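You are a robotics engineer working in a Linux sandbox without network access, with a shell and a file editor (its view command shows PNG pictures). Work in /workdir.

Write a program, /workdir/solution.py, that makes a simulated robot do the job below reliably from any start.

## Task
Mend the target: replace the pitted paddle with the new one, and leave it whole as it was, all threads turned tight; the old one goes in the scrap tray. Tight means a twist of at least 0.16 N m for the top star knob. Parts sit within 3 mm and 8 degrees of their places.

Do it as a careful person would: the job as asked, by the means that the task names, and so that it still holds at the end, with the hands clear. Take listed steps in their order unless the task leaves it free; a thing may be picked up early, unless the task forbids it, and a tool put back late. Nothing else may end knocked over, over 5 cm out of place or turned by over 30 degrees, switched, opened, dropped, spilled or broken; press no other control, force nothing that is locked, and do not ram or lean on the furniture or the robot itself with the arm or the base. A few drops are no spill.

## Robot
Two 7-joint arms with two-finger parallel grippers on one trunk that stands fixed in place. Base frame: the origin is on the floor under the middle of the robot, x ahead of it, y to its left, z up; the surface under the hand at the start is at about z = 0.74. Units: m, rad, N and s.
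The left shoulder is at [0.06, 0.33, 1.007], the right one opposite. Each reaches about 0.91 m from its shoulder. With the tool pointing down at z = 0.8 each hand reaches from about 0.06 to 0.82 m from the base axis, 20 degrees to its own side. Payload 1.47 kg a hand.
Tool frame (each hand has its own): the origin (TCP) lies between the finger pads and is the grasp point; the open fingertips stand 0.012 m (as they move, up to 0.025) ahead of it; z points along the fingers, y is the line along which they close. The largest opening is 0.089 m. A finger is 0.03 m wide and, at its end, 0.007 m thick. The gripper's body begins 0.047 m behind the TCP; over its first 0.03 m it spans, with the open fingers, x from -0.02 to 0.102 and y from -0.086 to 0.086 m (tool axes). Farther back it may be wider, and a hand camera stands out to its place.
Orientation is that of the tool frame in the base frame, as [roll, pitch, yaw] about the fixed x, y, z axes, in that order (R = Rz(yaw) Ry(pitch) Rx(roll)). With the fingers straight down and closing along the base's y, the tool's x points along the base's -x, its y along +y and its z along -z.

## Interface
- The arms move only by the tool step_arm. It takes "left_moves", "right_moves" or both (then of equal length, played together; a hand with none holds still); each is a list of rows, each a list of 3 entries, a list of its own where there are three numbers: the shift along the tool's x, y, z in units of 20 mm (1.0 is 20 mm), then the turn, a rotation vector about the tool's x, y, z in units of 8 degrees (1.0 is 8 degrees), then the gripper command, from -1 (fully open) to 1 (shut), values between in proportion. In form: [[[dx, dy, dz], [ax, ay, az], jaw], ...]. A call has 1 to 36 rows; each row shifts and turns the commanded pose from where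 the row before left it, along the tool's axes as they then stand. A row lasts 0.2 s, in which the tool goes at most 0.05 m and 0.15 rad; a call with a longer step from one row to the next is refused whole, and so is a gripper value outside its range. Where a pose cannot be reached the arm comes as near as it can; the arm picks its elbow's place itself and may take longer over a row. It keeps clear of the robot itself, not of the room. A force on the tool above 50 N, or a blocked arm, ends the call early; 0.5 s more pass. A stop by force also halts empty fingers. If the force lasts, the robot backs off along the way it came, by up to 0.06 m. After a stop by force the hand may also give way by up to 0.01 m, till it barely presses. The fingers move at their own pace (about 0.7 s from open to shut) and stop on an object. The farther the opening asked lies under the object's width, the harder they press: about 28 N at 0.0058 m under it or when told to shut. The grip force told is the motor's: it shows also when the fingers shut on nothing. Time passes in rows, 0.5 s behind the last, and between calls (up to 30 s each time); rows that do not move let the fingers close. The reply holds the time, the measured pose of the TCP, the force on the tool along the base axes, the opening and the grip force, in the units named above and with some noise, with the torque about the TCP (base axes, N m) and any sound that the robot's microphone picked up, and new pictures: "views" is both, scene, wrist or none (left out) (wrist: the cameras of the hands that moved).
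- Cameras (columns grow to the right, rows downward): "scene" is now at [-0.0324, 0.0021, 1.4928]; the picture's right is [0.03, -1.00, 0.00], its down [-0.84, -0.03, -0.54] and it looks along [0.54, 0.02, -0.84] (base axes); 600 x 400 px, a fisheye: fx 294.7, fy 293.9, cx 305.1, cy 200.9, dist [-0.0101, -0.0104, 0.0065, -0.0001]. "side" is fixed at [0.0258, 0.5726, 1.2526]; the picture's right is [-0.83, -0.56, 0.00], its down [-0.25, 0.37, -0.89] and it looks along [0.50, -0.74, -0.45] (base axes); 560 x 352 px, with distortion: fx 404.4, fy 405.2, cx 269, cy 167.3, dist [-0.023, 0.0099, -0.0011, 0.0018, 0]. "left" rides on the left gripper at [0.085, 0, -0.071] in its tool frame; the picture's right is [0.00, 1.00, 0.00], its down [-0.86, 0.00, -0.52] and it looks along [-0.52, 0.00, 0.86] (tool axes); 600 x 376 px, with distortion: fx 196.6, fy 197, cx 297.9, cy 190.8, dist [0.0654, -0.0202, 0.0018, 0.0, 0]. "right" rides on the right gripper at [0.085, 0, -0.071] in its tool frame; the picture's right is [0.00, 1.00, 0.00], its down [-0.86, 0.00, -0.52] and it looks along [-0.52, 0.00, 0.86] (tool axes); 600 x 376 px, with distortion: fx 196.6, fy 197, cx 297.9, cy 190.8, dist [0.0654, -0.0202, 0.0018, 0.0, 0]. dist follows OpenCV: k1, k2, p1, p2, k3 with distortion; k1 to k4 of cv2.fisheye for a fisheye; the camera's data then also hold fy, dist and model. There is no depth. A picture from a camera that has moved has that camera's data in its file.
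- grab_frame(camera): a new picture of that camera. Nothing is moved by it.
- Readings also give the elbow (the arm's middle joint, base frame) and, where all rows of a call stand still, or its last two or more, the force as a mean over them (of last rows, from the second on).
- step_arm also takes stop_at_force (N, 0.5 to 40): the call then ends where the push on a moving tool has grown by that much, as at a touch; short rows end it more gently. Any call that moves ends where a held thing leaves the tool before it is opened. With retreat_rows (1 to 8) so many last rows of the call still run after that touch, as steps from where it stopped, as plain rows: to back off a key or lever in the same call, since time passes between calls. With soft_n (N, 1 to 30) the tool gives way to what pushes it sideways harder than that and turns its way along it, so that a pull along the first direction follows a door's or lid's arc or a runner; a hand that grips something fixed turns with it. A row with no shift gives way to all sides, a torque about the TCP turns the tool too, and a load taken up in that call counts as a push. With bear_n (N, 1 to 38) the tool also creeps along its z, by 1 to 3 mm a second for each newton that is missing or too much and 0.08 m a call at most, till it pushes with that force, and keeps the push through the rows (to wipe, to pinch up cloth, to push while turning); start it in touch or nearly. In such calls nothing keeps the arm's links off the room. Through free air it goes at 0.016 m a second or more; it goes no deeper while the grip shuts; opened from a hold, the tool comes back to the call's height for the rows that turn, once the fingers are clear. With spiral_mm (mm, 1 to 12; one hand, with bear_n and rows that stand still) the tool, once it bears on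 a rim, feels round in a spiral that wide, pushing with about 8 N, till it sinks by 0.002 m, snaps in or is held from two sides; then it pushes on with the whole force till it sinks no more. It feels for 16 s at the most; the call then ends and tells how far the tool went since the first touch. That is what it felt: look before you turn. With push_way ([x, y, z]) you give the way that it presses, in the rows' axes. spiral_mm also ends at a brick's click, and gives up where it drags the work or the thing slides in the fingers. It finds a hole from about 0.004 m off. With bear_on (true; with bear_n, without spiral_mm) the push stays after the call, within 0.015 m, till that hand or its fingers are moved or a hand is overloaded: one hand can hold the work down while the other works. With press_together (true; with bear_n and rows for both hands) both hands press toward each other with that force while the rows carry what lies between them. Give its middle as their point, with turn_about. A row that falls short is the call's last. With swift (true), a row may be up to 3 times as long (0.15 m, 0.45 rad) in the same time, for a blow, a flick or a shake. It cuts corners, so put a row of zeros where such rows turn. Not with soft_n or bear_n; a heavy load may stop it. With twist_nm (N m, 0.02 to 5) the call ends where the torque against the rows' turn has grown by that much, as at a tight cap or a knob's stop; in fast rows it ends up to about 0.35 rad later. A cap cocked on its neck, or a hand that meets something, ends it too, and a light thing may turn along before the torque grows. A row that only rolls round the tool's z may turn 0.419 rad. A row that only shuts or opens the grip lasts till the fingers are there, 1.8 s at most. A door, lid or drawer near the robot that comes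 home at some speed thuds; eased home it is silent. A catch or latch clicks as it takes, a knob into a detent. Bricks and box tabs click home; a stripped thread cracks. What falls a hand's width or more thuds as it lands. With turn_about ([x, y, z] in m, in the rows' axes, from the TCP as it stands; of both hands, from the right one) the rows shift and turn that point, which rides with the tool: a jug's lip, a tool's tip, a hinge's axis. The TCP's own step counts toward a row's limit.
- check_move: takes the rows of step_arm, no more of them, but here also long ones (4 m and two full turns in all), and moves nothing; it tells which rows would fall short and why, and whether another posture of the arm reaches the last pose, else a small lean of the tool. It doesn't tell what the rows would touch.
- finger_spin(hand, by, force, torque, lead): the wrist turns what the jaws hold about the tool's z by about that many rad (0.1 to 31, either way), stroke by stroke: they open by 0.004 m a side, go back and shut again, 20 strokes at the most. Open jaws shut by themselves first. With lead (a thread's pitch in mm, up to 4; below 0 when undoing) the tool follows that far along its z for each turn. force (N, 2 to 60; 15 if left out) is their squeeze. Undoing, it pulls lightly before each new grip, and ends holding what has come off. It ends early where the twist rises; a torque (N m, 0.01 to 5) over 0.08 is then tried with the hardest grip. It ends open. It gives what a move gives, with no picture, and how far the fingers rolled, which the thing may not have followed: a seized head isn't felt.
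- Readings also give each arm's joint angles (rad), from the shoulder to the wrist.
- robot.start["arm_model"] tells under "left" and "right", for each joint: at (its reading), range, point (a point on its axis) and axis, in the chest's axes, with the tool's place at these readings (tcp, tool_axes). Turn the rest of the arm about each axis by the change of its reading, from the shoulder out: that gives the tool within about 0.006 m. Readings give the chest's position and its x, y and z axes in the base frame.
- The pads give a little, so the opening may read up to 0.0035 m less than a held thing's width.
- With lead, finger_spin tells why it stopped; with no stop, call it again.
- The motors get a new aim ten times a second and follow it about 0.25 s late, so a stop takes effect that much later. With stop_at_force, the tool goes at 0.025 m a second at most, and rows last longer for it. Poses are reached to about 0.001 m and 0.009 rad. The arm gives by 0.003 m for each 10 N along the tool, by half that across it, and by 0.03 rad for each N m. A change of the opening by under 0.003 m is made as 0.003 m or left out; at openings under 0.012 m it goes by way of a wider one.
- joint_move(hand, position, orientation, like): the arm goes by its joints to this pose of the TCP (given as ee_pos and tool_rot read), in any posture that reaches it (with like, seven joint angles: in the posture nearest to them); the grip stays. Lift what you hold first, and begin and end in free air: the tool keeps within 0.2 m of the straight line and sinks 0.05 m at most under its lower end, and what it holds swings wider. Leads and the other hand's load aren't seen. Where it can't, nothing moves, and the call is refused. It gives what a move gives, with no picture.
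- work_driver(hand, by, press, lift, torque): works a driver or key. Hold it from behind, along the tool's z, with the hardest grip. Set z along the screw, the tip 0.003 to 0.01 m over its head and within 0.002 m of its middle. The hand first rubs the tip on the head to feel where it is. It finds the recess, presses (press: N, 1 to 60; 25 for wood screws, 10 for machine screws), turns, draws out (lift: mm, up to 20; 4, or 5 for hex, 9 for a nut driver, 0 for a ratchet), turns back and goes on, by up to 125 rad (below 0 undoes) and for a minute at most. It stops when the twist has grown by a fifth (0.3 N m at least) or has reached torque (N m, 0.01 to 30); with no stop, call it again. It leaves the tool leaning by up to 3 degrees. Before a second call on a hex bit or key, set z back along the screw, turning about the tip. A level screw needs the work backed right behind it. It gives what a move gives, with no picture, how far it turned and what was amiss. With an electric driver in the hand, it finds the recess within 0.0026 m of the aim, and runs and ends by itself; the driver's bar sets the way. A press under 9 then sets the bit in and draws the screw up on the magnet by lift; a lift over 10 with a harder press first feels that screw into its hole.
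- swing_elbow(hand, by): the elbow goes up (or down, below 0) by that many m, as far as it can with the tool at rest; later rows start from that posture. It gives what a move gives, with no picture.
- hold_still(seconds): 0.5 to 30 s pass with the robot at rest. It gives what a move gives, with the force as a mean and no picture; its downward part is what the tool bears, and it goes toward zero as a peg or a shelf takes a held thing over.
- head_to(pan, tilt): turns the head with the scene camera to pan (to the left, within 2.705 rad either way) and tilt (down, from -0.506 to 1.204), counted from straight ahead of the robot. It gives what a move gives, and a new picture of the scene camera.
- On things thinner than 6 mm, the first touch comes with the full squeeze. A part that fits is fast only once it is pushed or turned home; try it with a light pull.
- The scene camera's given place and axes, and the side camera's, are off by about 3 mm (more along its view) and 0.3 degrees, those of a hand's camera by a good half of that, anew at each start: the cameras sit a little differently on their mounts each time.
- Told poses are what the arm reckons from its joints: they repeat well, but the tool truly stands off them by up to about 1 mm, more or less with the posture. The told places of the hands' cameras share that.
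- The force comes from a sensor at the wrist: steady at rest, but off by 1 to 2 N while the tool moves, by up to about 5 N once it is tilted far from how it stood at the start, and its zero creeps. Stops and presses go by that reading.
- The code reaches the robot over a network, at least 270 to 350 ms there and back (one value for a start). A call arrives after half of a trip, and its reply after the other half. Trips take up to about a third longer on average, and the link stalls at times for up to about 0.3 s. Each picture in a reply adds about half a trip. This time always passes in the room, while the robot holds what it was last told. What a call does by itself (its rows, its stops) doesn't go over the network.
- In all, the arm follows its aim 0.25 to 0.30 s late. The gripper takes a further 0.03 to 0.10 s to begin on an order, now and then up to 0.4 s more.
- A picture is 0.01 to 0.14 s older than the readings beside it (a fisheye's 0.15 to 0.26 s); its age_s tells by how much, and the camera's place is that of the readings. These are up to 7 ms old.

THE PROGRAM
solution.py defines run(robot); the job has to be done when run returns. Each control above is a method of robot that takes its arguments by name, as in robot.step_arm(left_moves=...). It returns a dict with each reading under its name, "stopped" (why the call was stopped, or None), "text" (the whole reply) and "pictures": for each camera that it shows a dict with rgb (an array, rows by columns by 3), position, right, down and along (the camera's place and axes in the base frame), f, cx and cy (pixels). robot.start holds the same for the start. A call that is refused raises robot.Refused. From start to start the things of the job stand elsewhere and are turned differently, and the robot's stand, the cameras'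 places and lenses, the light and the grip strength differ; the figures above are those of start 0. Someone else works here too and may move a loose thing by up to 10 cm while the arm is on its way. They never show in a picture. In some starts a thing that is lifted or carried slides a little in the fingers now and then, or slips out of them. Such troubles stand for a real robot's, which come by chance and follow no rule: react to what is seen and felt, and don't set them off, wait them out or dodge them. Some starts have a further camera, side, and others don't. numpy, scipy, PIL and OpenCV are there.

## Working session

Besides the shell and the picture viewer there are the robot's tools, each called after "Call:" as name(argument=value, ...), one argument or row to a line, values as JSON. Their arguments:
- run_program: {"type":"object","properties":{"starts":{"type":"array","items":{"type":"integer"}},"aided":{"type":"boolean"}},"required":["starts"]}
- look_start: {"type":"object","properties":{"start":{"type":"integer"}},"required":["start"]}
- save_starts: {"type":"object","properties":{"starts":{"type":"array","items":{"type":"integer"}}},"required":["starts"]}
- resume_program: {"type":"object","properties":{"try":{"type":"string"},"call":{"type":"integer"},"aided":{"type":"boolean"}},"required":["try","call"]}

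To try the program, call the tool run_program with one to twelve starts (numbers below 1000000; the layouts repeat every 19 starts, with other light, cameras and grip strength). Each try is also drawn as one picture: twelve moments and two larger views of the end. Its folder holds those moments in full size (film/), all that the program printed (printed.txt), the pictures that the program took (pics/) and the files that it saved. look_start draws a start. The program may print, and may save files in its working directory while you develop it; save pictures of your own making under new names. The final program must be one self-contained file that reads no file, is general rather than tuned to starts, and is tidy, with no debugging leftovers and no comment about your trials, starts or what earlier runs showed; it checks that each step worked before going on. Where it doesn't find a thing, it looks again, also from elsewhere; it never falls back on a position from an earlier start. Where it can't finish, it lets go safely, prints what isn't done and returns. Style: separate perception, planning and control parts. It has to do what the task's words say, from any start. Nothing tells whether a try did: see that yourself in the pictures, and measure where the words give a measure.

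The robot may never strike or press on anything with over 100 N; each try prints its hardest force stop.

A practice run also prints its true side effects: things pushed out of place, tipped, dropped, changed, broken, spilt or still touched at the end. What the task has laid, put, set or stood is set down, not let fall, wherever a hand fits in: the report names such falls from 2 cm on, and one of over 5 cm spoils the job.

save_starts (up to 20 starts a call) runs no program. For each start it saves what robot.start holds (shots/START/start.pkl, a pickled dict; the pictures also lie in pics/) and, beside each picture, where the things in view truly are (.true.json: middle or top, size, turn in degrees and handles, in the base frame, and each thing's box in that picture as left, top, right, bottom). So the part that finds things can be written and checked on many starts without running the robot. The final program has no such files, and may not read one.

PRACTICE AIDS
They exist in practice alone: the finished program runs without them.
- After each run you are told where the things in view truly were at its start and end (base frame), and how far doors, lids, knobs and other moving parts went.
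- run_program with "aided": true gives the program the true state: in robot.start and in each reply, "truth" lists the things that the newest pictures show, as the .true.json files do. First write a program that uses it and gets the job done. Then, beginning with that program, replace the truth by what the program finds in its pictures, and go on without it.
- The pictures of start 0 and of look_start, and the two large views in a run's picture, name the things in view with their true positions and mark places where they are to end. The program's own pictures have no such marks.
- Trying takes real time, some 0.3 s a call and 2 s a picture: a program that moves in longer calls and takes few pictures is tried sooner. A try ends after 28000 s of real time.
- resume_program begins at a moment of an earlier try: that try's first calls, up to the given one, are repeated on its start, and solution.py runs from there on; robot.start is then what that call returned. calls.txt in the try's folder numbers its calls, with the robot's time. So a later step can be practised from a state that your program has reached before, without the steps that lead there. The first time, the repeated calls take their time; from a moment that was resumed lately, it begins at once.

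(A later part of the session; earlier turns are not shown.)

```bash
cd /workdir; sed -n 1290,2056p solution.py
```

```text
# ============================================================================
# Control: one arm
# ============================================================================

class Setback(Exception):
    """A step went wrong in a way that another attempt may mend."""


OUT_OF_REACH = "out of reach"


class Arm:
    """Moves one hand. The aim is the pose last commanded, from which the next rows start."""

    STRIDE, SWING, ROLL = 0.045, 8.2, 23.5
    UNITS = np.array([0.02] * 3 + [8.0] * 3)
    GRAIN = np.array([0.0001] * 3 + [0.01] * 3)

    def __init__(self, robot, side):
        self.robot, self.side = robot, side
        self.read(robot.start)
        self.aim, self.opening, self.strayed = self.pose, OPEN, False
        self.lens = inv(self.pose) @ camera_pose(robot.start["pictures"][side])

    def read(self, reply):
        self.pose = shift(*reply[self.side + "_ee_pos"])
        self.pose[:3, :3] = Rotation.from_euler("xyz", reply[self.side + "_tool_rot"]).as_matrix()
        self.width = reply[self.side + "_grip_width"]
        self.force = np.array(reply[self.side + "_contact_force"])
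        self.torque = reply[self.side + "_ft_torque"][2]
        self.joints = np.degrees(reply[self.side + "_joint angles"])
        self.stopped = reply.get("stopped") or (OUT_OF_REACH if OUT_OF_REACH in reply.get("text", "") else "")

    @property
    def place(self):
        return self.pose[:3, 3]

    @property
    def body(self):
        return Body(hand_shape(round(self.width, 3)), self.pose)

    @property
    def yaw(self):
        """The right tool's yaw, counted through the turn that its wrist has made."""
        rough = bearing(self.place) - 175 - self.joints[6]
        return rough + wrap(tool_yaw(self.aim) - rough)

    @property
    def contorted(self):
        """Whether the shoulder has wound itself far toward the ends of its joints."""
        return np.abs(self.joints[[0, 2]]).max() > 100

    def follow(self, poses, openings=None, **options):
        """Goes through the poses, one row each; tells whether the arm stopped short.

        The robot takes a row to the nearest grain, so what is left over is carried into the next row."""
        openings = openings or [self.opening] * len(poses)
        for first in range(0, len(poses), 36):
            start, end, rows = self.aim, self.aim, []
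            for pose, opening in zip(poses[first:first + 36], openings[first:]):
                step = np.round(untwist(inv(end) @ pose) / self.GRAIN) * self.GRAIN
                end = end @ twist(step)
                jaw = float(np.clip(1 - 2 * opening / OPEN, -1, 1))
                rows.append((step / self.UNITS).reshape(2, 3).tolist() + [jaw])
            self.read(self.robot.step_arm(**{self.side + "_moves": rows}, **options))
            self.aim, self.opening = end, opening
            if "row's line" in self.stopped:
                way = self.aim[:3, 3] - start[:3, 3]
                self.aim = blend(start, self.aim, (self.place - start[:3, 3]) @ way / max(way @ way, 1e-12))
            elif self.stopped or "spiral_mm" in options:
                self.aim = self.pose
            elif "bear_n" in options:
                self.aim = shift(z=self.place[2] - self.aim[2, 3] - 0.0003 * options["bear_n"]) @ self.aim
            if "left the tool" in self.stopped:
                raise Setback("the part slipped out of the fingers")
            if self.stopped:
                return True
        return False

    def line(self, start, end, stride=STRIDE):
        distance, angle = gap(start, end)
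        count = max(int(np.ceil(max(distance / stride, angle / self.SWING))), 1)
        return [blend(start, end, (i + 1) / count) for i in range(count)]

    def run(self, poses, openings=None):
        """Goes through the poses in free air, and makes up for a small miss."""
        stopped = self.follow(poses, openings)
        if not stopped and 0.0035 < gap(self.pose, poses[-1])[0] < 0.015:
            self.aim = self.pose
            stopped = self.follow(self.line(self.aim, poses[-1]))
        if stopped or gap(self.pose, poses[-1])[0] > 0.006 or gap(self.pose, poses[-1])[1] > 3:
            self.aim, self.strayed = self.pose, True
            raise Setback(f"the {self.side} arm did not get where it was sent")

    def move(self, target, stride=STRIDE):
        self.run(self.line(self.aim, target, stride))

    def travel(self, target, opening=None):
        """Rises above everything, then crosses to the target, turning the way that the wrist allows."""
        start = overhead(self.aim)
        poses = self.line(self.aim, start) + [start] if gap(start, self.aim)[0] > 0.003 else []
        rising = len(poses)
        first, last = self.yaw, wrist_yaw(target)
        leans = spun(start, -first), spun(target, -last)
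        distance, angle = gap(*leans)
        count = max(int(np.ceil(max(distance / self.STRIDE, (angle + abs(last - first)) / self.SWING))), 1)
        for share in np.arange(1, count + 1) / count:
            poses.append(spun(blend(*leans, share), first + share * (last - first)))
        self.run(poses, [self.opening] * rising + [self.opening if opening is None else opening] * count)

    def feel(self, target, force, stride=0.005):
        """Goes slowly toward the target; tells whether it met something on the way."""
        return self.follow(self.line(self.aim, target, stride), stop_at_force=force)

    def rise(self, height, forces):
        """Feels its way straight up to a height, pulling with each force in turn; tells whether it came free."""
        target = shift(z=height - self.aim[2, 3]) @ self.aim
        return any(not self.feel(target, force) for force in forces)

    def trimmed(self, target):
        """A target moved sideways by as much as the hand now falls short of its aim."""
        return shift(*self.aim[:2, 3] - self.place[:2]) @ target

    def grip(self, opening):
        self.follow([self.aim], [opening])

    @property
    def pinches(self):
        """Whether the shut fingers have a paddle's disc between them."""
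        return PLATE_HALF < self.width < 4 * PLATE_HALF

    def seek_hole(self, force, millimetres):
        """Bears down, feels round for the way on, and pushes as far as it goes."""
        self.follow([self.aim] * 5, bear_n=force, spiral_mm=millimetres, push_way=(self.aim[:3, :3].T @ -Z).tolist())

    @staticmethod
    def arc(start, degrees, step, lead=0.0):
        """Poses that turn on the spot about the vertical, sinking by lead in each clockwise turn."""
        angles = np.linspace(0, degrees, max(int(np.ceil(abs(degrees) / step)), 1) + 1)[1:]
        return [shift(z=lead * angle / 360) @ spun(start, angle) for angle in angles]

    def reposture(self, target, like):
        """Goes by the joints, in the posture nearest to the given one."""
        orientation, self.strayed = Rotation.from_matrix(target[:3, :3]).as_euler("xyz"), False
        self.read(self.robot.joint_move(hand=self.side, position=target[:3, 3].tolist(),
                                        orientation=orientation.tolist(), like=like))
        self.aim = target if gap(self.pose, target)[0] < 0.003 else self.pose

    def picture(self):
        """A picture from the hand's camera, whose place also tells where the hand has come to rest."""
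        picture = self.robot.grab_frame(camera=self.side)["pictures"][self.side]
        self.pose = camera_pose(picture) @ inv(self.lens)
        return picture


# ============================================================================
# The job
# ============================================================================

SURVEY_HEIGHT = 1.10
SURVEY_POSES = (0.32, -0.36, -15), (0.33, 0.0, 0), (0.54, -0.06, 180), (0.55, -0.42, 180)
RIGHT_REST = pointing_down((0.32, -0.36, SURVEY_HEIGHT), -15)
RIGHT_POSTURE = [1.1, -0.6, -0.4, 2.0, -0.3, 1.7, -2.4]
LEFT_POSTURE = [0.8, -0.3, -0.2, 1.8, 0.0, 1.6, -2.5]
LEFT_REST = pointing_down((0.38, 0.48, 1.12), 0)
MEETING = level(0.45, -0.03, 1.02, 90)
DISC_UPRIGHT = MEETING @ shift(DISC_AT + 0.017) @ turn(Y, -90)
DISC_FLAT = DISC_UPRIGHT @ turn(Z, 90)
STROKE, BRISK, GENTLE, TIGHT = 280.0, 12.0, 6.0, 0.215
GIVE, IN_LINE = 0.00012, 2.0
ATTEMPTS = 12


class Job:
    def __init__(self, robot):
        self.robot = robot
        self.right, self.left = Arm(robot, "right"), Arm(robot, "left")
        self.scene = Scene()
        self.held, self.grip, self.grasp, self.passed = None, None, None, None
        self.mislaid, self.doubted, self.failed_grasps = set(), set(), []
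        self.knob_tight, self.leeway = True, np.zeros(3)

    def steps(self):
        return [("find the target and the new paddle", self.prepare),
                ("unscrew the knob", lambda: self.take_off("knob")),
                ("take off the yellow paddle", lambda: self.take_off("yellow paddle")),
                ("take off the sleeve", lambda: self.take_off("upper sleeve")),
                ("put the pitted paddle in the scrap tray", lambda: self.scrap("pitted paddle")),
                ("put on the new paddle", lambda: self.put_on("new paddle")),
                ("put back the sleeve", lambda: self.put_on("upper sleeve")),
                ("put back the yellow paddle", lambda: self.put_on("yellow paddle")),
                ("screw the knob on tight", self.screw_on),
                ("check the scrap tray", self.inspect_tray),
                ("check the target", self.inspect_target)]

    def do(self):
        """Works through the steps; returns those that are not done."""
        steps = self.steps()
        while steps and self.attempt(*steps[0]):
            steps.pop(0)
        self.mislaid.clear()
        self.attempt("let go and draw back", self.withdraw)
        return [title for title, _ in steps]

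    def attempt(self, title, step):
        for _ in range(ATTEMPTS):
            try:
                self.recover()
                for name in KINDS:
                    if name in self.mislaid:
                        self.locate(name)
                step()
                return True
            except (Setback, self.robot.Refused, LookupError, ValueError) as trouble:
                print(f"Trying to {title}: {trouble}")
        return False

    def recover(self):
        """Gives up a part that has left the hand or is caught, and brings the hand up with care."""
        right = self.right
        if self.passed:
            self.empty_left()
        self.send_left_home()
        if self.held:
            self.scene.put(self.held, right.pose @ self.grip)
            threaded = self.held == "knob" and "knob" in self.scene.stack
            if not self.grasp.fits(right.width) or threaded and not self.comes_off():
                self.abandon()
        if right.place[2] < TRAVEL - 0.01:
            if self.grasp and not self.held:
                right.grip(self.grasp.opening)
            if not right.rise(TRAVEL, (6, 9)) and right.stopped != OUT_OF_REACH:
                if self.held:
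                    self.abandon()
                raise Setback("the hand is caught")
        if right.strayed or right.contorted:
            self.unwind()

    def unwind(self):
        """Draws the right hand up and inward, and gives the arm its usual posture again."""
        right = self.right
        inward = (RIGHT_REST - right.aim)[:2, 3] / 4
        if not right.feel(shift(*inward, SURVEY_HEIGHT - right.aim[2, 3]) @ right.aim, 6):
            right.reposture(RIGHT_REST, RIGHT_POSTURE)

    def abandon(self):
        self.mislaid.add(self.held)
        self.let_go()

    def withdraw(self):
        if self.held:
            self.park()
        self.right.travel(RIGHT_REST)

    # ---- Looking ----

    def view(self):
        view = View(self.right.picture(), self.scene.mount, self.right.body)
        if self.held:
            self.scene.put(self.held, self.right.pose @ self.grip)
        return view

    def view_from(self, place, yaw):
        place = within_reach(place)
        if self.scene.backdrop:
            place[2] = np.clip(self.scene.backdrop.height(place) + 0.12, place[2], SURVEY_HEIGHT)
        self.right.travel(pointing_down(place, yaw))
        return self.view()

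    def survey(self, ahead=0.0):
        """Views of the whole table, from its near side and from its far side."""
        return [self.view_from((x + ahead, y, SURVEY_HEIGHT), yaw) for x, y, yaw in SURVEY_POSES]

    def circle_stand(self):
        place = (*self.scene.post(0)[:2], TRAVEL)
        yaws = [bearing(place) - turned for turned in (25, 125, 225)]
        return [self.view_from(place, yaw) for yaw in sorted(yaws, key=lambda yaw: abs(yaw - self.right.yaw))]

    def look_near(self, name, middle, turned):
        """Searches round a place with two views from either side of it; a falling part may have swung the paddles."""
        scene, yaw = self.scene, bearing(middle) - 20 - turned
        views = [self.view_from(carry(level(*middle[:2], TRAVEL, yaw), (0, side, 0)), yaw) for side in (-0.07, 0.07)]
        area = [(value - 0.2, value + 0.2) for value in middle[:2]]
        for paddle in scene.paddles()[1:] if name not in FURNITURE else ():
            scene.confirm(paddle, views)
        return scene.choose(name, scene.on_post(name, views) + scene.candidates(name, views, area), views)

    def locate(self, name):
        """Finds a thing anew: on the post or round its last place, and then all over the table."""
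        if not any(self.look_near(name, middle, turned)
                   for turned, ahead in ((0, 0.0), (120, 0.06)) for middle in self.likely_places(name, ahead)):
            raise Setback(f"the {name} is not to be found")
        self.mislaid.discard(name)
        self.doubted.add(name)

    def likely_places(self, name, ahead):
        """Where to look for a thing: at its last place and all over the table; a doubted place comes last."""
        last = [self.scene.things[name].middle] if name in self.scene.things else []
        if name not in self.doubted:
            yield from last
        for pose in self.scene.candidates(name, self.survey(ahead))[:3]:
            yield carry(pose, KINDS[name].shape.middle)
        if name in self.doubted:
            yield from last

    def watch(self):
        """A view in which the stand must still be in its place."""
        view = self.view()
        if self.scene.has_left("stand", view):
            self.mislaid.add("stand")
            raise Setback("the stand is not where it was")
        return view

    def confirm(self, name, views):
        if not self.scene.confirm(name, views):
            self.mislaid.add(name)
            raise Setback(f"the {name} is not where it was")

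    def check_grip(self, view):
        """Measures how the held part lies in the fingers; if in doubt, once more against another background."""
        right, scene, before = self.right, self.scene, self.right.aim
        if not self.grasp.fits(right.width):
            raise Setback(f"the {self.held} is not in the fingers")
< truncated lines 324-431 >
...grip))
            self.close_on(name)

    def pick(self, name):
        if self.held != name:
            self.close_on(name)
            if self.grasp.depth < FIRM_DEPTH and name not in self.scene.stack:
                self.grip_deeper()
            if name == "knob" and name in self.scene.stack:
                self.unscrew()
            self.lift()

    def let_go(self):
        name, self.held = self.held, None
        self.scene.put(name, self.right.pose @ self.grip)
        self.right.grip(self.grasp.opening)

    def leave(self, name, pose):
        """Opens the hand, draws it out along the fingers, and makes sure that the part has stayed at that pose."""
        right = self.right
        self.let_go()
        self.scene.put(name, pose)
        right.move(right.aim @ shift(z=-0.05), 0.02)
        if name in self.scene.stack:
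            self.go_above(right.aim)
        self.confirm(name, [self.view()])
        self.go_above(right.aim)

    def set_down(self, pose):
        self.go_above(pose @ inv(self.grip))
        self.lower(pose)

    def lower(self, pose):
        right, name, tool = self.right, self.held, pose @ inv(self.grip)
        right.move(shift(z=LOW_CARRY) @ tool, 0.035)
        if not right.feel(shift(z=0.008) @ tool, 3):
            right.feel(shift(z=-0.012) @ tool, 2, 0.002)
        if not right.stopped or right.place[2] > tool[2, 3] + 0.007:
            self.scene.bare[self.scene.plan.cells(carry(pose, extent(name)))] = False
            raise Setback(f"the {name} did not come down on a clear surface")
        self.leave(name, pose)

    def park(self):
        scene, name = self.scene, self.held
        for _ in range(4):
            pose = choose_spot(scene, name, self.grip, self.grasp.opening, self.right.yaw)
            if pose is None:
                break
            self.go_above(pose @ inv(self.grip))
            view = self.watch()
            self.check_grip(view)
            scene.mark_clutter(view, scene.things[name])
            if spot_is_free(scene, name, pose):
                return self.set_down(pose)
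        scene.map_table(self.survey())
        raise Setback(f"there is no free place for the {name}")

    def take_off(self, name):
        if name in self.scene.stack or self.held == name:
            self.pick(name)
            self.park()

    def in_tray(self, name):
        corners = carry(inv(self.scene.pose("tray")) @ self.scene.pose(name), KINDS[name].shape.corners)
        return np.all(np.abs(corners[:, :2]) < TRAY_HALF) and corners[:, 2].min() < TRAY_FLOOR + 0.008

    def scrap(self, name):
        scene = self.scene
        if self.held == name or not self.in_tray(name):
            self.pick(name)
            self.go_above(spot_in_tray(scene, name, self.grip) @ inv(self.grip))
            view = self.watch()
            self.check_grip(view)
            self.confirm("tray", [view])
            self.set_down(spot_in_tray(scene, name, self.grip))
            self.confirm("tray", [self.view()])
        if not self.in_tray(name):
            raise Setback(f"the {name} does not lie in the tray")

    def pass_to_left(self):
        """Gives a paddle that was picked up flat to the left hand, which takes its disc and rolls it upright."""
        right, left, name = self.right, self.left, self.held
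        flat = max((MEETING @ turn(X, roll) for roll in (-90, 90)), key=lambda pose: tilt(pose @ inv(self.grip)))
        right.travel(flat @ inv(self.grip))
        self.check_grip(self.view())
        right.move(flat @ inv(self.grip))
        left.opening = 0.03
        left.move(DISC_FLAT @ shift(z=-0.07))
        if left.feel(DISC_FLAT, 4):
            raise Setback(f"the left hand met something on its way to the {name}")
        left.grip(0.0)
        if not left.pinches:
            raise Setback(f"the left hand missed the {name}")
        self.let_go()
        self.passed = name
        right.move(right.aim @ shift(z=-0.065))
        left.move(DISC_UPRIGHT)
        self.scene.put(name, MEETING)

    def take_from_left(self):
        right, left, scene, name = self.right, self.left, self.scene, self.passed
        self.grasp = min(grasps_for(name, MEETING, True), key=lambda grasp: grasp.cost)
        for _ in range(3):
            right.travel(scene.pose(name) @ self.grasp.local @ shift(z=-0.06), self.grasp.opening)
            view = self.view()
            view.hands.append(left.body)
            if not scene.confirm(name, [view]):
                continue
            if self.reach_for(scene.pose(name) @ self.grasp.local):
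                self.held, self.grip, self.passed = name, inv(self.grasp.local), None
                return self.send_left_home()
            right.grip(self.grasp.opening)
        raise Setback(f"the {name} cannot be taken from the left hand")

    def empty_left(self):
        """The left hand lowers what it holds onto a free place, and lets go."""
        left, name = self.left, self.passed
        self.right.move(shift(z=SURVEY_HEIGHT - self.right.aim[2, 3]) @ self.right.aim)
        self.right.travel(RIGHT_REST)
        spot = choose_spot(self.scene, name, inv(self.grasp.local), 0.03, 0)
        if left.pinches and spot is not None:
            above = pointing_down((*carry(spot, (DISC_AT / 2, 0, 0))[:2], MEETING[2, 3]), heading(spot) % 180 - 90)
            left.move(above)
            left.feel(shift(z=TABLE + DISC_AT - above[2, 3]) @ above, 3)
            left.grip(0.03)
            left.move(above, 0.015)
            self.scene.put(name, spot)
        self.passed = None
        self.mislaid.add(name)

    def send_left_home(self):
        left = self.left
        if left.opening < OPEN and gap(left.aim, LEFT_REST)[0] > 0.01:
            left.grip(0.03)
            left.move(left.aim @ shift(z=-0.08))
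            left.reposture(LEFT_REST, LEFT_POSTURE)

    # ---- Work at the post ----

    def bring_over_post(self, name):
        """Fetches a part and holds it over the post, upright; returns the pose in which it will sit."""
        scene = self.scene
        self.pick(name)
        if self.grasp.makeshift or needs_righting(name, self.grip):
            self.park()
            self.mislaid.add(name)
            raise Setback(f"the {name} lay awkwardly and has to be picked up anew")
        if is_paddle(name) and abs(self.grip[2, 2]) < 0.5:
            self.pass_to_left()
            self.take_from_left()
        for looked in (False, True):
            seat = scene.seat(name)
            if not is_paddle(name):
                seat = spun(seat, bearing(seat[:3, 3]) - 15 - tool_yaw(seat @ inv(self.grip)))
            if not looked:
                self.go_above(seat @ inv(self.grip))
                view = self.watch()
                self.check_grip(view)
                self.confirm("stand", [view])
        return seat

    def slide_on(self, seat, slack):
        """Lowers the held part onto the post as far as its seat, or as far as the post lets the palm come."""
        right, top = self.right, self.scene.post(POST_TOP)[2]
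        seated = seat @ inv(self.grip)
        entry = top + KINDS[self.held].half - seat[2, 3]
        short = top - PALM + 0.003 + 0.021 * np.sin(np.radians(tilt(seated))) - seated[2, 3]
        right.move(shift(z=entry + 0.014) @ seated, 0.015)
        right.feel(right.trimmed(shift(z=entry + 0.004) @ seated), 3)
        forces = [4, 7, 10]
        while True:
            before = right.place[2]
            right.feel(shift(z=seated[2, 3] + max(short, -0.005) - right.aim[2, 3]) @ right.aim, 3)
            if right.place[2] < seated[2, 3] + max(short, 0) + slack:
                return
            on_rim = right.place[2] > seated[2, 3] + entry - 0.005
            if on_rim or right.place[2] > before - 0.002:
                if not forces:
                    raise Setback(f"the {self.held} does not go down the post")
                right.seek_hole(forces.pop(0), 4 if on_rim else 1.5)

    def put_on(self, name):
        if self.held == name or name not in self.scene.stack:
            seat = self.bring_over_post(name)
            self.slide_on(seat, 0.003)
            self.watch()
            self.leave(name, seat)
        if name not in self.scene.stack:
            raise Setback(f"the {name} is not on the post")
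        if is_paddle(name):
            self.true_up(name)

    def askew(self, name):
        return abs(wrap(heading(self.scene.pose(name)) - heading(self.scene.seat(name))))

    def true_up(self, name):
        """Swings a paddle on the post back into line, by closing the fingers on its disc where it belongs."""
        right, scene = self.right, self.scene
        if self.askew(name) < IN_LINE:
            return
        swing = np.clip(wrap(heading(scene.seat(name)) - heading(scene.pose(name))), -20, 20)
        line = level(*scene.seat(name)[:3, 3], heading(scene.pose(name)) + swing)
        tool = pinch_pose(scene, name, line)
        drawn_back = tool @ shift(z=-0.05)
        self.go_above(drawn_back, 0.07)
        if not (right.feel(drawn_back, 3) or right.feel(tool, 3)):
            for opening in (0.013, 0.005, 0.02):
                right.grip(opening)
            scene.put(name, line)
        right.move(right.aim @ shift(z=-0.05), 0.02)
        self.inspect_paddles()
        if self.askew(name) > 1.5 * IN_LINE:
            raise Setback(f"the {name} is not in line yet")

    def regrip_knob(self, yaw):
        """Lets go of the knob, turns the hand to a yaw, and grips again on the post's axis, clear of the paddles."""
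        right, axis = self.right, self.ease_axis()
        lowest = self.scene.seat("knob")[2, 3] + tip_reach(self.grasp.girth) - 0.004
        start = pointing_down((*axis[:2], max(right.aim[2, 3], lowest)), right.yaw)
        poses = [right.aim] + right.line(right.aim, start) + right.arc(start, yaw - right.yaw, right.ROLL)
        poses += poses[-1:] * 2
        right.run(poses, [self.grasp.girth + 0.012] * (len(poses) - 1) + [0.0])
        if not self.grasp.fits(right.width):
            raise Setback("the knob is not between the fingers")
        self.ease_axis()

    def ease_axis(self):
        """The axis about which to turn the knob; it gives way to the sideways push that the hand feels."""
        self.leeway = np.clip(self.leeway + GIVE * self.right.force * (1, 1, 0), -0.003, 0.003)
        return self.scene.post(0) + self.leeway

    def comes_off(self):
        """Tries the gripped knob with a light pull."""
        right, before, height = self.right, self.right.aim, self.right.place[2]
        for _ in range(1 + (right.force[2] > 1.5)):
            right.feel(shift(z=0.007) @ before, 3, 0.0015)
            if right.place[2] > height + 0.003:
                return True
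        right.move(before)
        return False

    def unscrew(self):
        """Turns the knob stroke by stroke, till a light pull lifts it.

        A loose knob can catch on the very start of its thread, so it is first turned in a little."""
        right = self.right
        last, turned = bearing(right.place) - 15, 0.0
        if not self.knob_tight:
            self.regrip_knob(last - STROKE + 20)
            right.follow(right.arc(right.aim, -20, GENTLE), twist_nm=0.1)
        self.knob_tight = False
        while turned < 2 * THREAD_TURNS * 360:
            stroke = max(last - right.yaw, 0)
            seized = right.follow(right.arc(right.aim, stroke, BRISK, THREAD_PITCH),
                                  twist_nm=0.2 if turned > 90 else 0.5)
            turned += stroke
            if self.comes_off():
                return
            if seized:
                break
            self.regrip_knob(last - STROKE)
        raise Setback("the knob does not come off")

    def start_knob(self):
        """Gets the knob into the fingers and onto its thread; returns how many degrees in it is at the most."""
        scene, name = self.scene, "knob"
        start = scene.post(POST_TOP - THREAD_LEAD_IN + KNOB_HALF)[2]
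        if self.held == name or name not in scene.stack:
            seat = self.bring_over_post(name)
            self.slide_on(shift(z=start - seat[2, 3]) @ seat, 0.002)
            return 0.0
        self.close_on(name)
        self.regrip_knob(bearing(self.right.place) - 15)
        return max(start + 0.001 - scene.pose(name)[2, 3], 0) / THREAD_PITCH * 360

    def screw_on(self):
        right, scene, name = self.right, self.scene, "knob"
        turned, hitches, full = self.start_knob(), 0, THREAD_TURNS * 360
        while turned < 1.5 * full and hitches < 3 and not self.knob_tight:
            yaw, step = right.yaw, BRISK if 0 < turned < full - 180 - STROKE else GENTLE
            stopped = right.follow(right.arc(right.aim, -STROKE, step)[:36], bear_n=3, twist_nm=0.1)
            turned, hitches = turned + yaw - right.yaw, hitches + stopped
            self.regrip_knob(bearing(right.place) - 15)
            self.knob_tight = stopped and turned > 0.75 * full and self.tighten()
        if not self.knob_tight:
            self.unscrew()
            raise Setback("the knob does not run down its thread")
        self.let_go()
        scene.put(name, scene.seat(name))
        self.go_above(right.aim)

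    def tighten(self):
        """Turns the gripped knob on in small steps, till the twist is well over what counts as tight."""
        right = self.right
        right.follow([right.aim] * 8, [self.grasp.girth + 0.012] * 8)
        unloaded, twists = right.torque, [0.0]
        right.grip(0.0)
        for step in range(20):
            right.follow(right.arc(right.aim, -2.0, 2.0) * 4)
            twists.append(right.torque - unloaded)
            if np.mean(twists[-2:]) > TIGHT:
                return True
            if step > 5 and twists[-1] < 0.05:
                break
        return False

    def inspect_tray(self):
        if not self.held:
            middle = self.scene.things["tray"].place
            view = self.view_from((*middle[:2], TRAVEL), bearing(middle) - 25)
            self.confirm("tray", [view])
            self.confirm("pitted paddle", [view])
        self.scrap("pitted paddle")

    def inspect_paddles(self):
        views = self.circle_stand()
        if not self.scene.calibrate(views):
            self.mislaid.add("stand")
            raise Setback("the stand is not where it was")
        for name in self.scene.paddles():
            self.confirm(name, views)

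    def inspect_target(self):
        """Checks that every part is at its seat, and trues up the paddles; each takes those above it along."""
        scene = self.scene
        self.inspect_paddles()
        for name in AS_MENDED:
            if name not in scene.stack or abs(scene.pose(name)[2, 3] - scene.seat(name)[2, 3]) > 0.003:
                raise Setback(f"the {name} is not in its place")
        for name in scene.paddles():
            self.true_up(name)


def run(robot):
    undone = Job(robot).do()
    if undone:
        print("Not done: " + "; ".join(undone))
```

View /workdir/runs/046_start242/film.png

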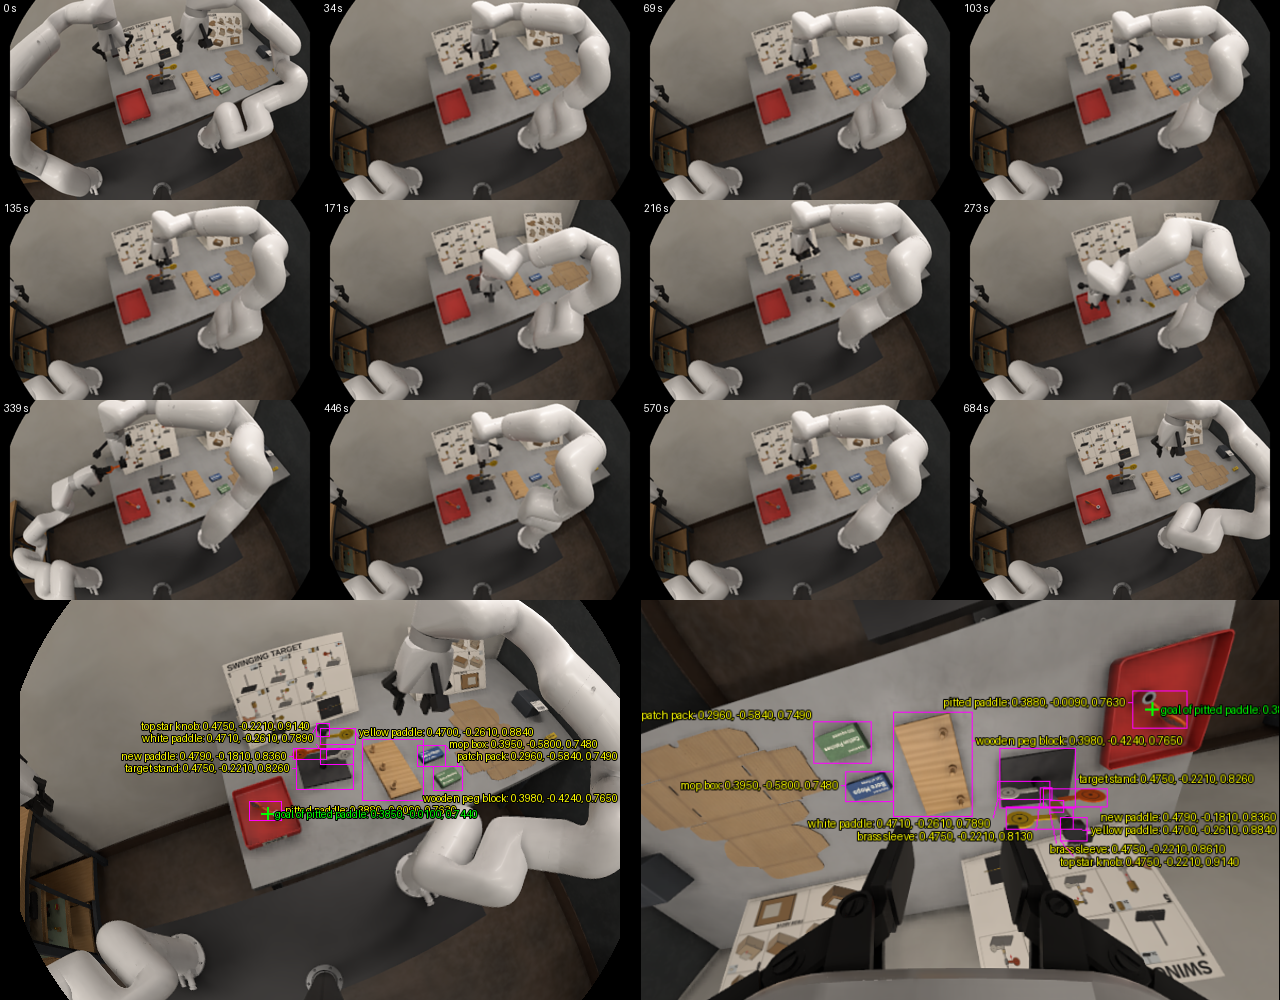

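View /workdir/runs/046_start248/film.png

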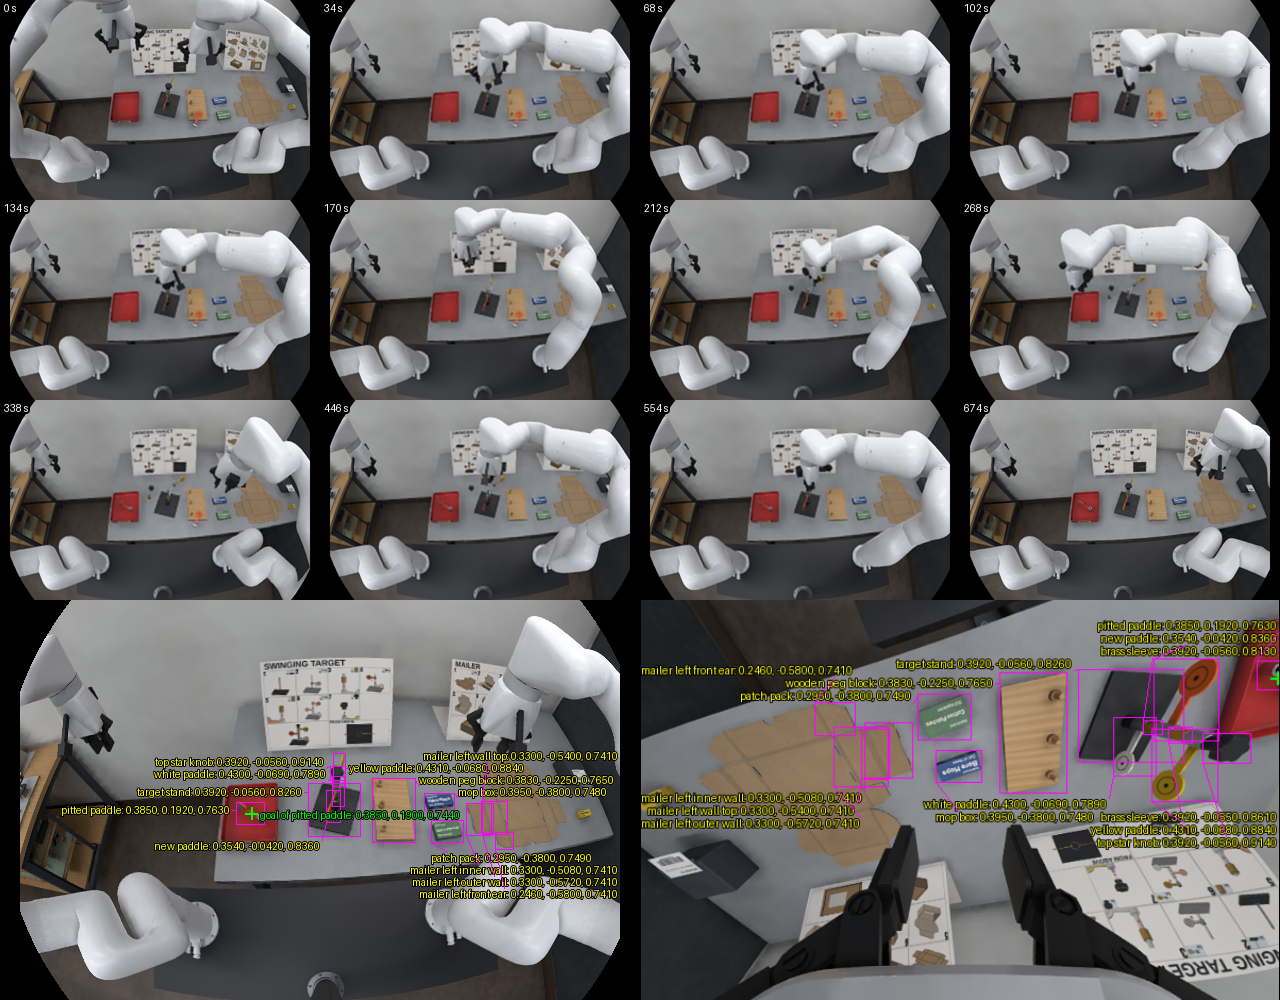

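```bash
cd /workdir; for d in runs/045_start2* runs/046_start2*; do cmp -s $d/solution.py solution.py && same=same || same=DIFFERENT; echo "$d $same: $(tr '\n' '|' < $d/printed.txt)"; done; grep -n "open(\|pickle\|truth\|import " solution.py
```

```text
runs/045_start230 same: Trying to put back the yellow paddle: the part slipped out of the fingers|
runs/045_start231 same: 
runs/045_start232 same: 
runs/045_start233 same: 
runs/045_start234 same: 
runs/045_start235 same: 
runs/045_start236 same: Trying to put back the yellow paddle: the part slipped out of the fingers|Trying to put back the yellow paddle: the yellow paddle does not go down the post|
runs/045_start237 same: 
runs/045_start238 same: 
runs/045_start239 same: 
runs/045_start240 same: 
runs/045_start241 same: 
runs/046_start242 same: Trying to screw the knob on tight: the fingers did not get hold of the knob|
runs/046_start243 same: 
runs/046_start244 same: Trying to take off the sleeve: the upper sleeve is caught or has slipped|
runs/046_start245 same: 
runs/046_start246 same: 
runs/046_start247 same: 
runs/046_start248 same: Trying to put on the new paddle: the right arm did not get where it was sent|Trying to put on the new paddle: the right arm did not get where it was sent|
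8:import functools
9:import itertools
11:import cv2
12:import numpy as np
13:from scipy import ndimage
14:from scipy.spatial import KDTree
15:from scipy.spatial.transform import Rotation
```

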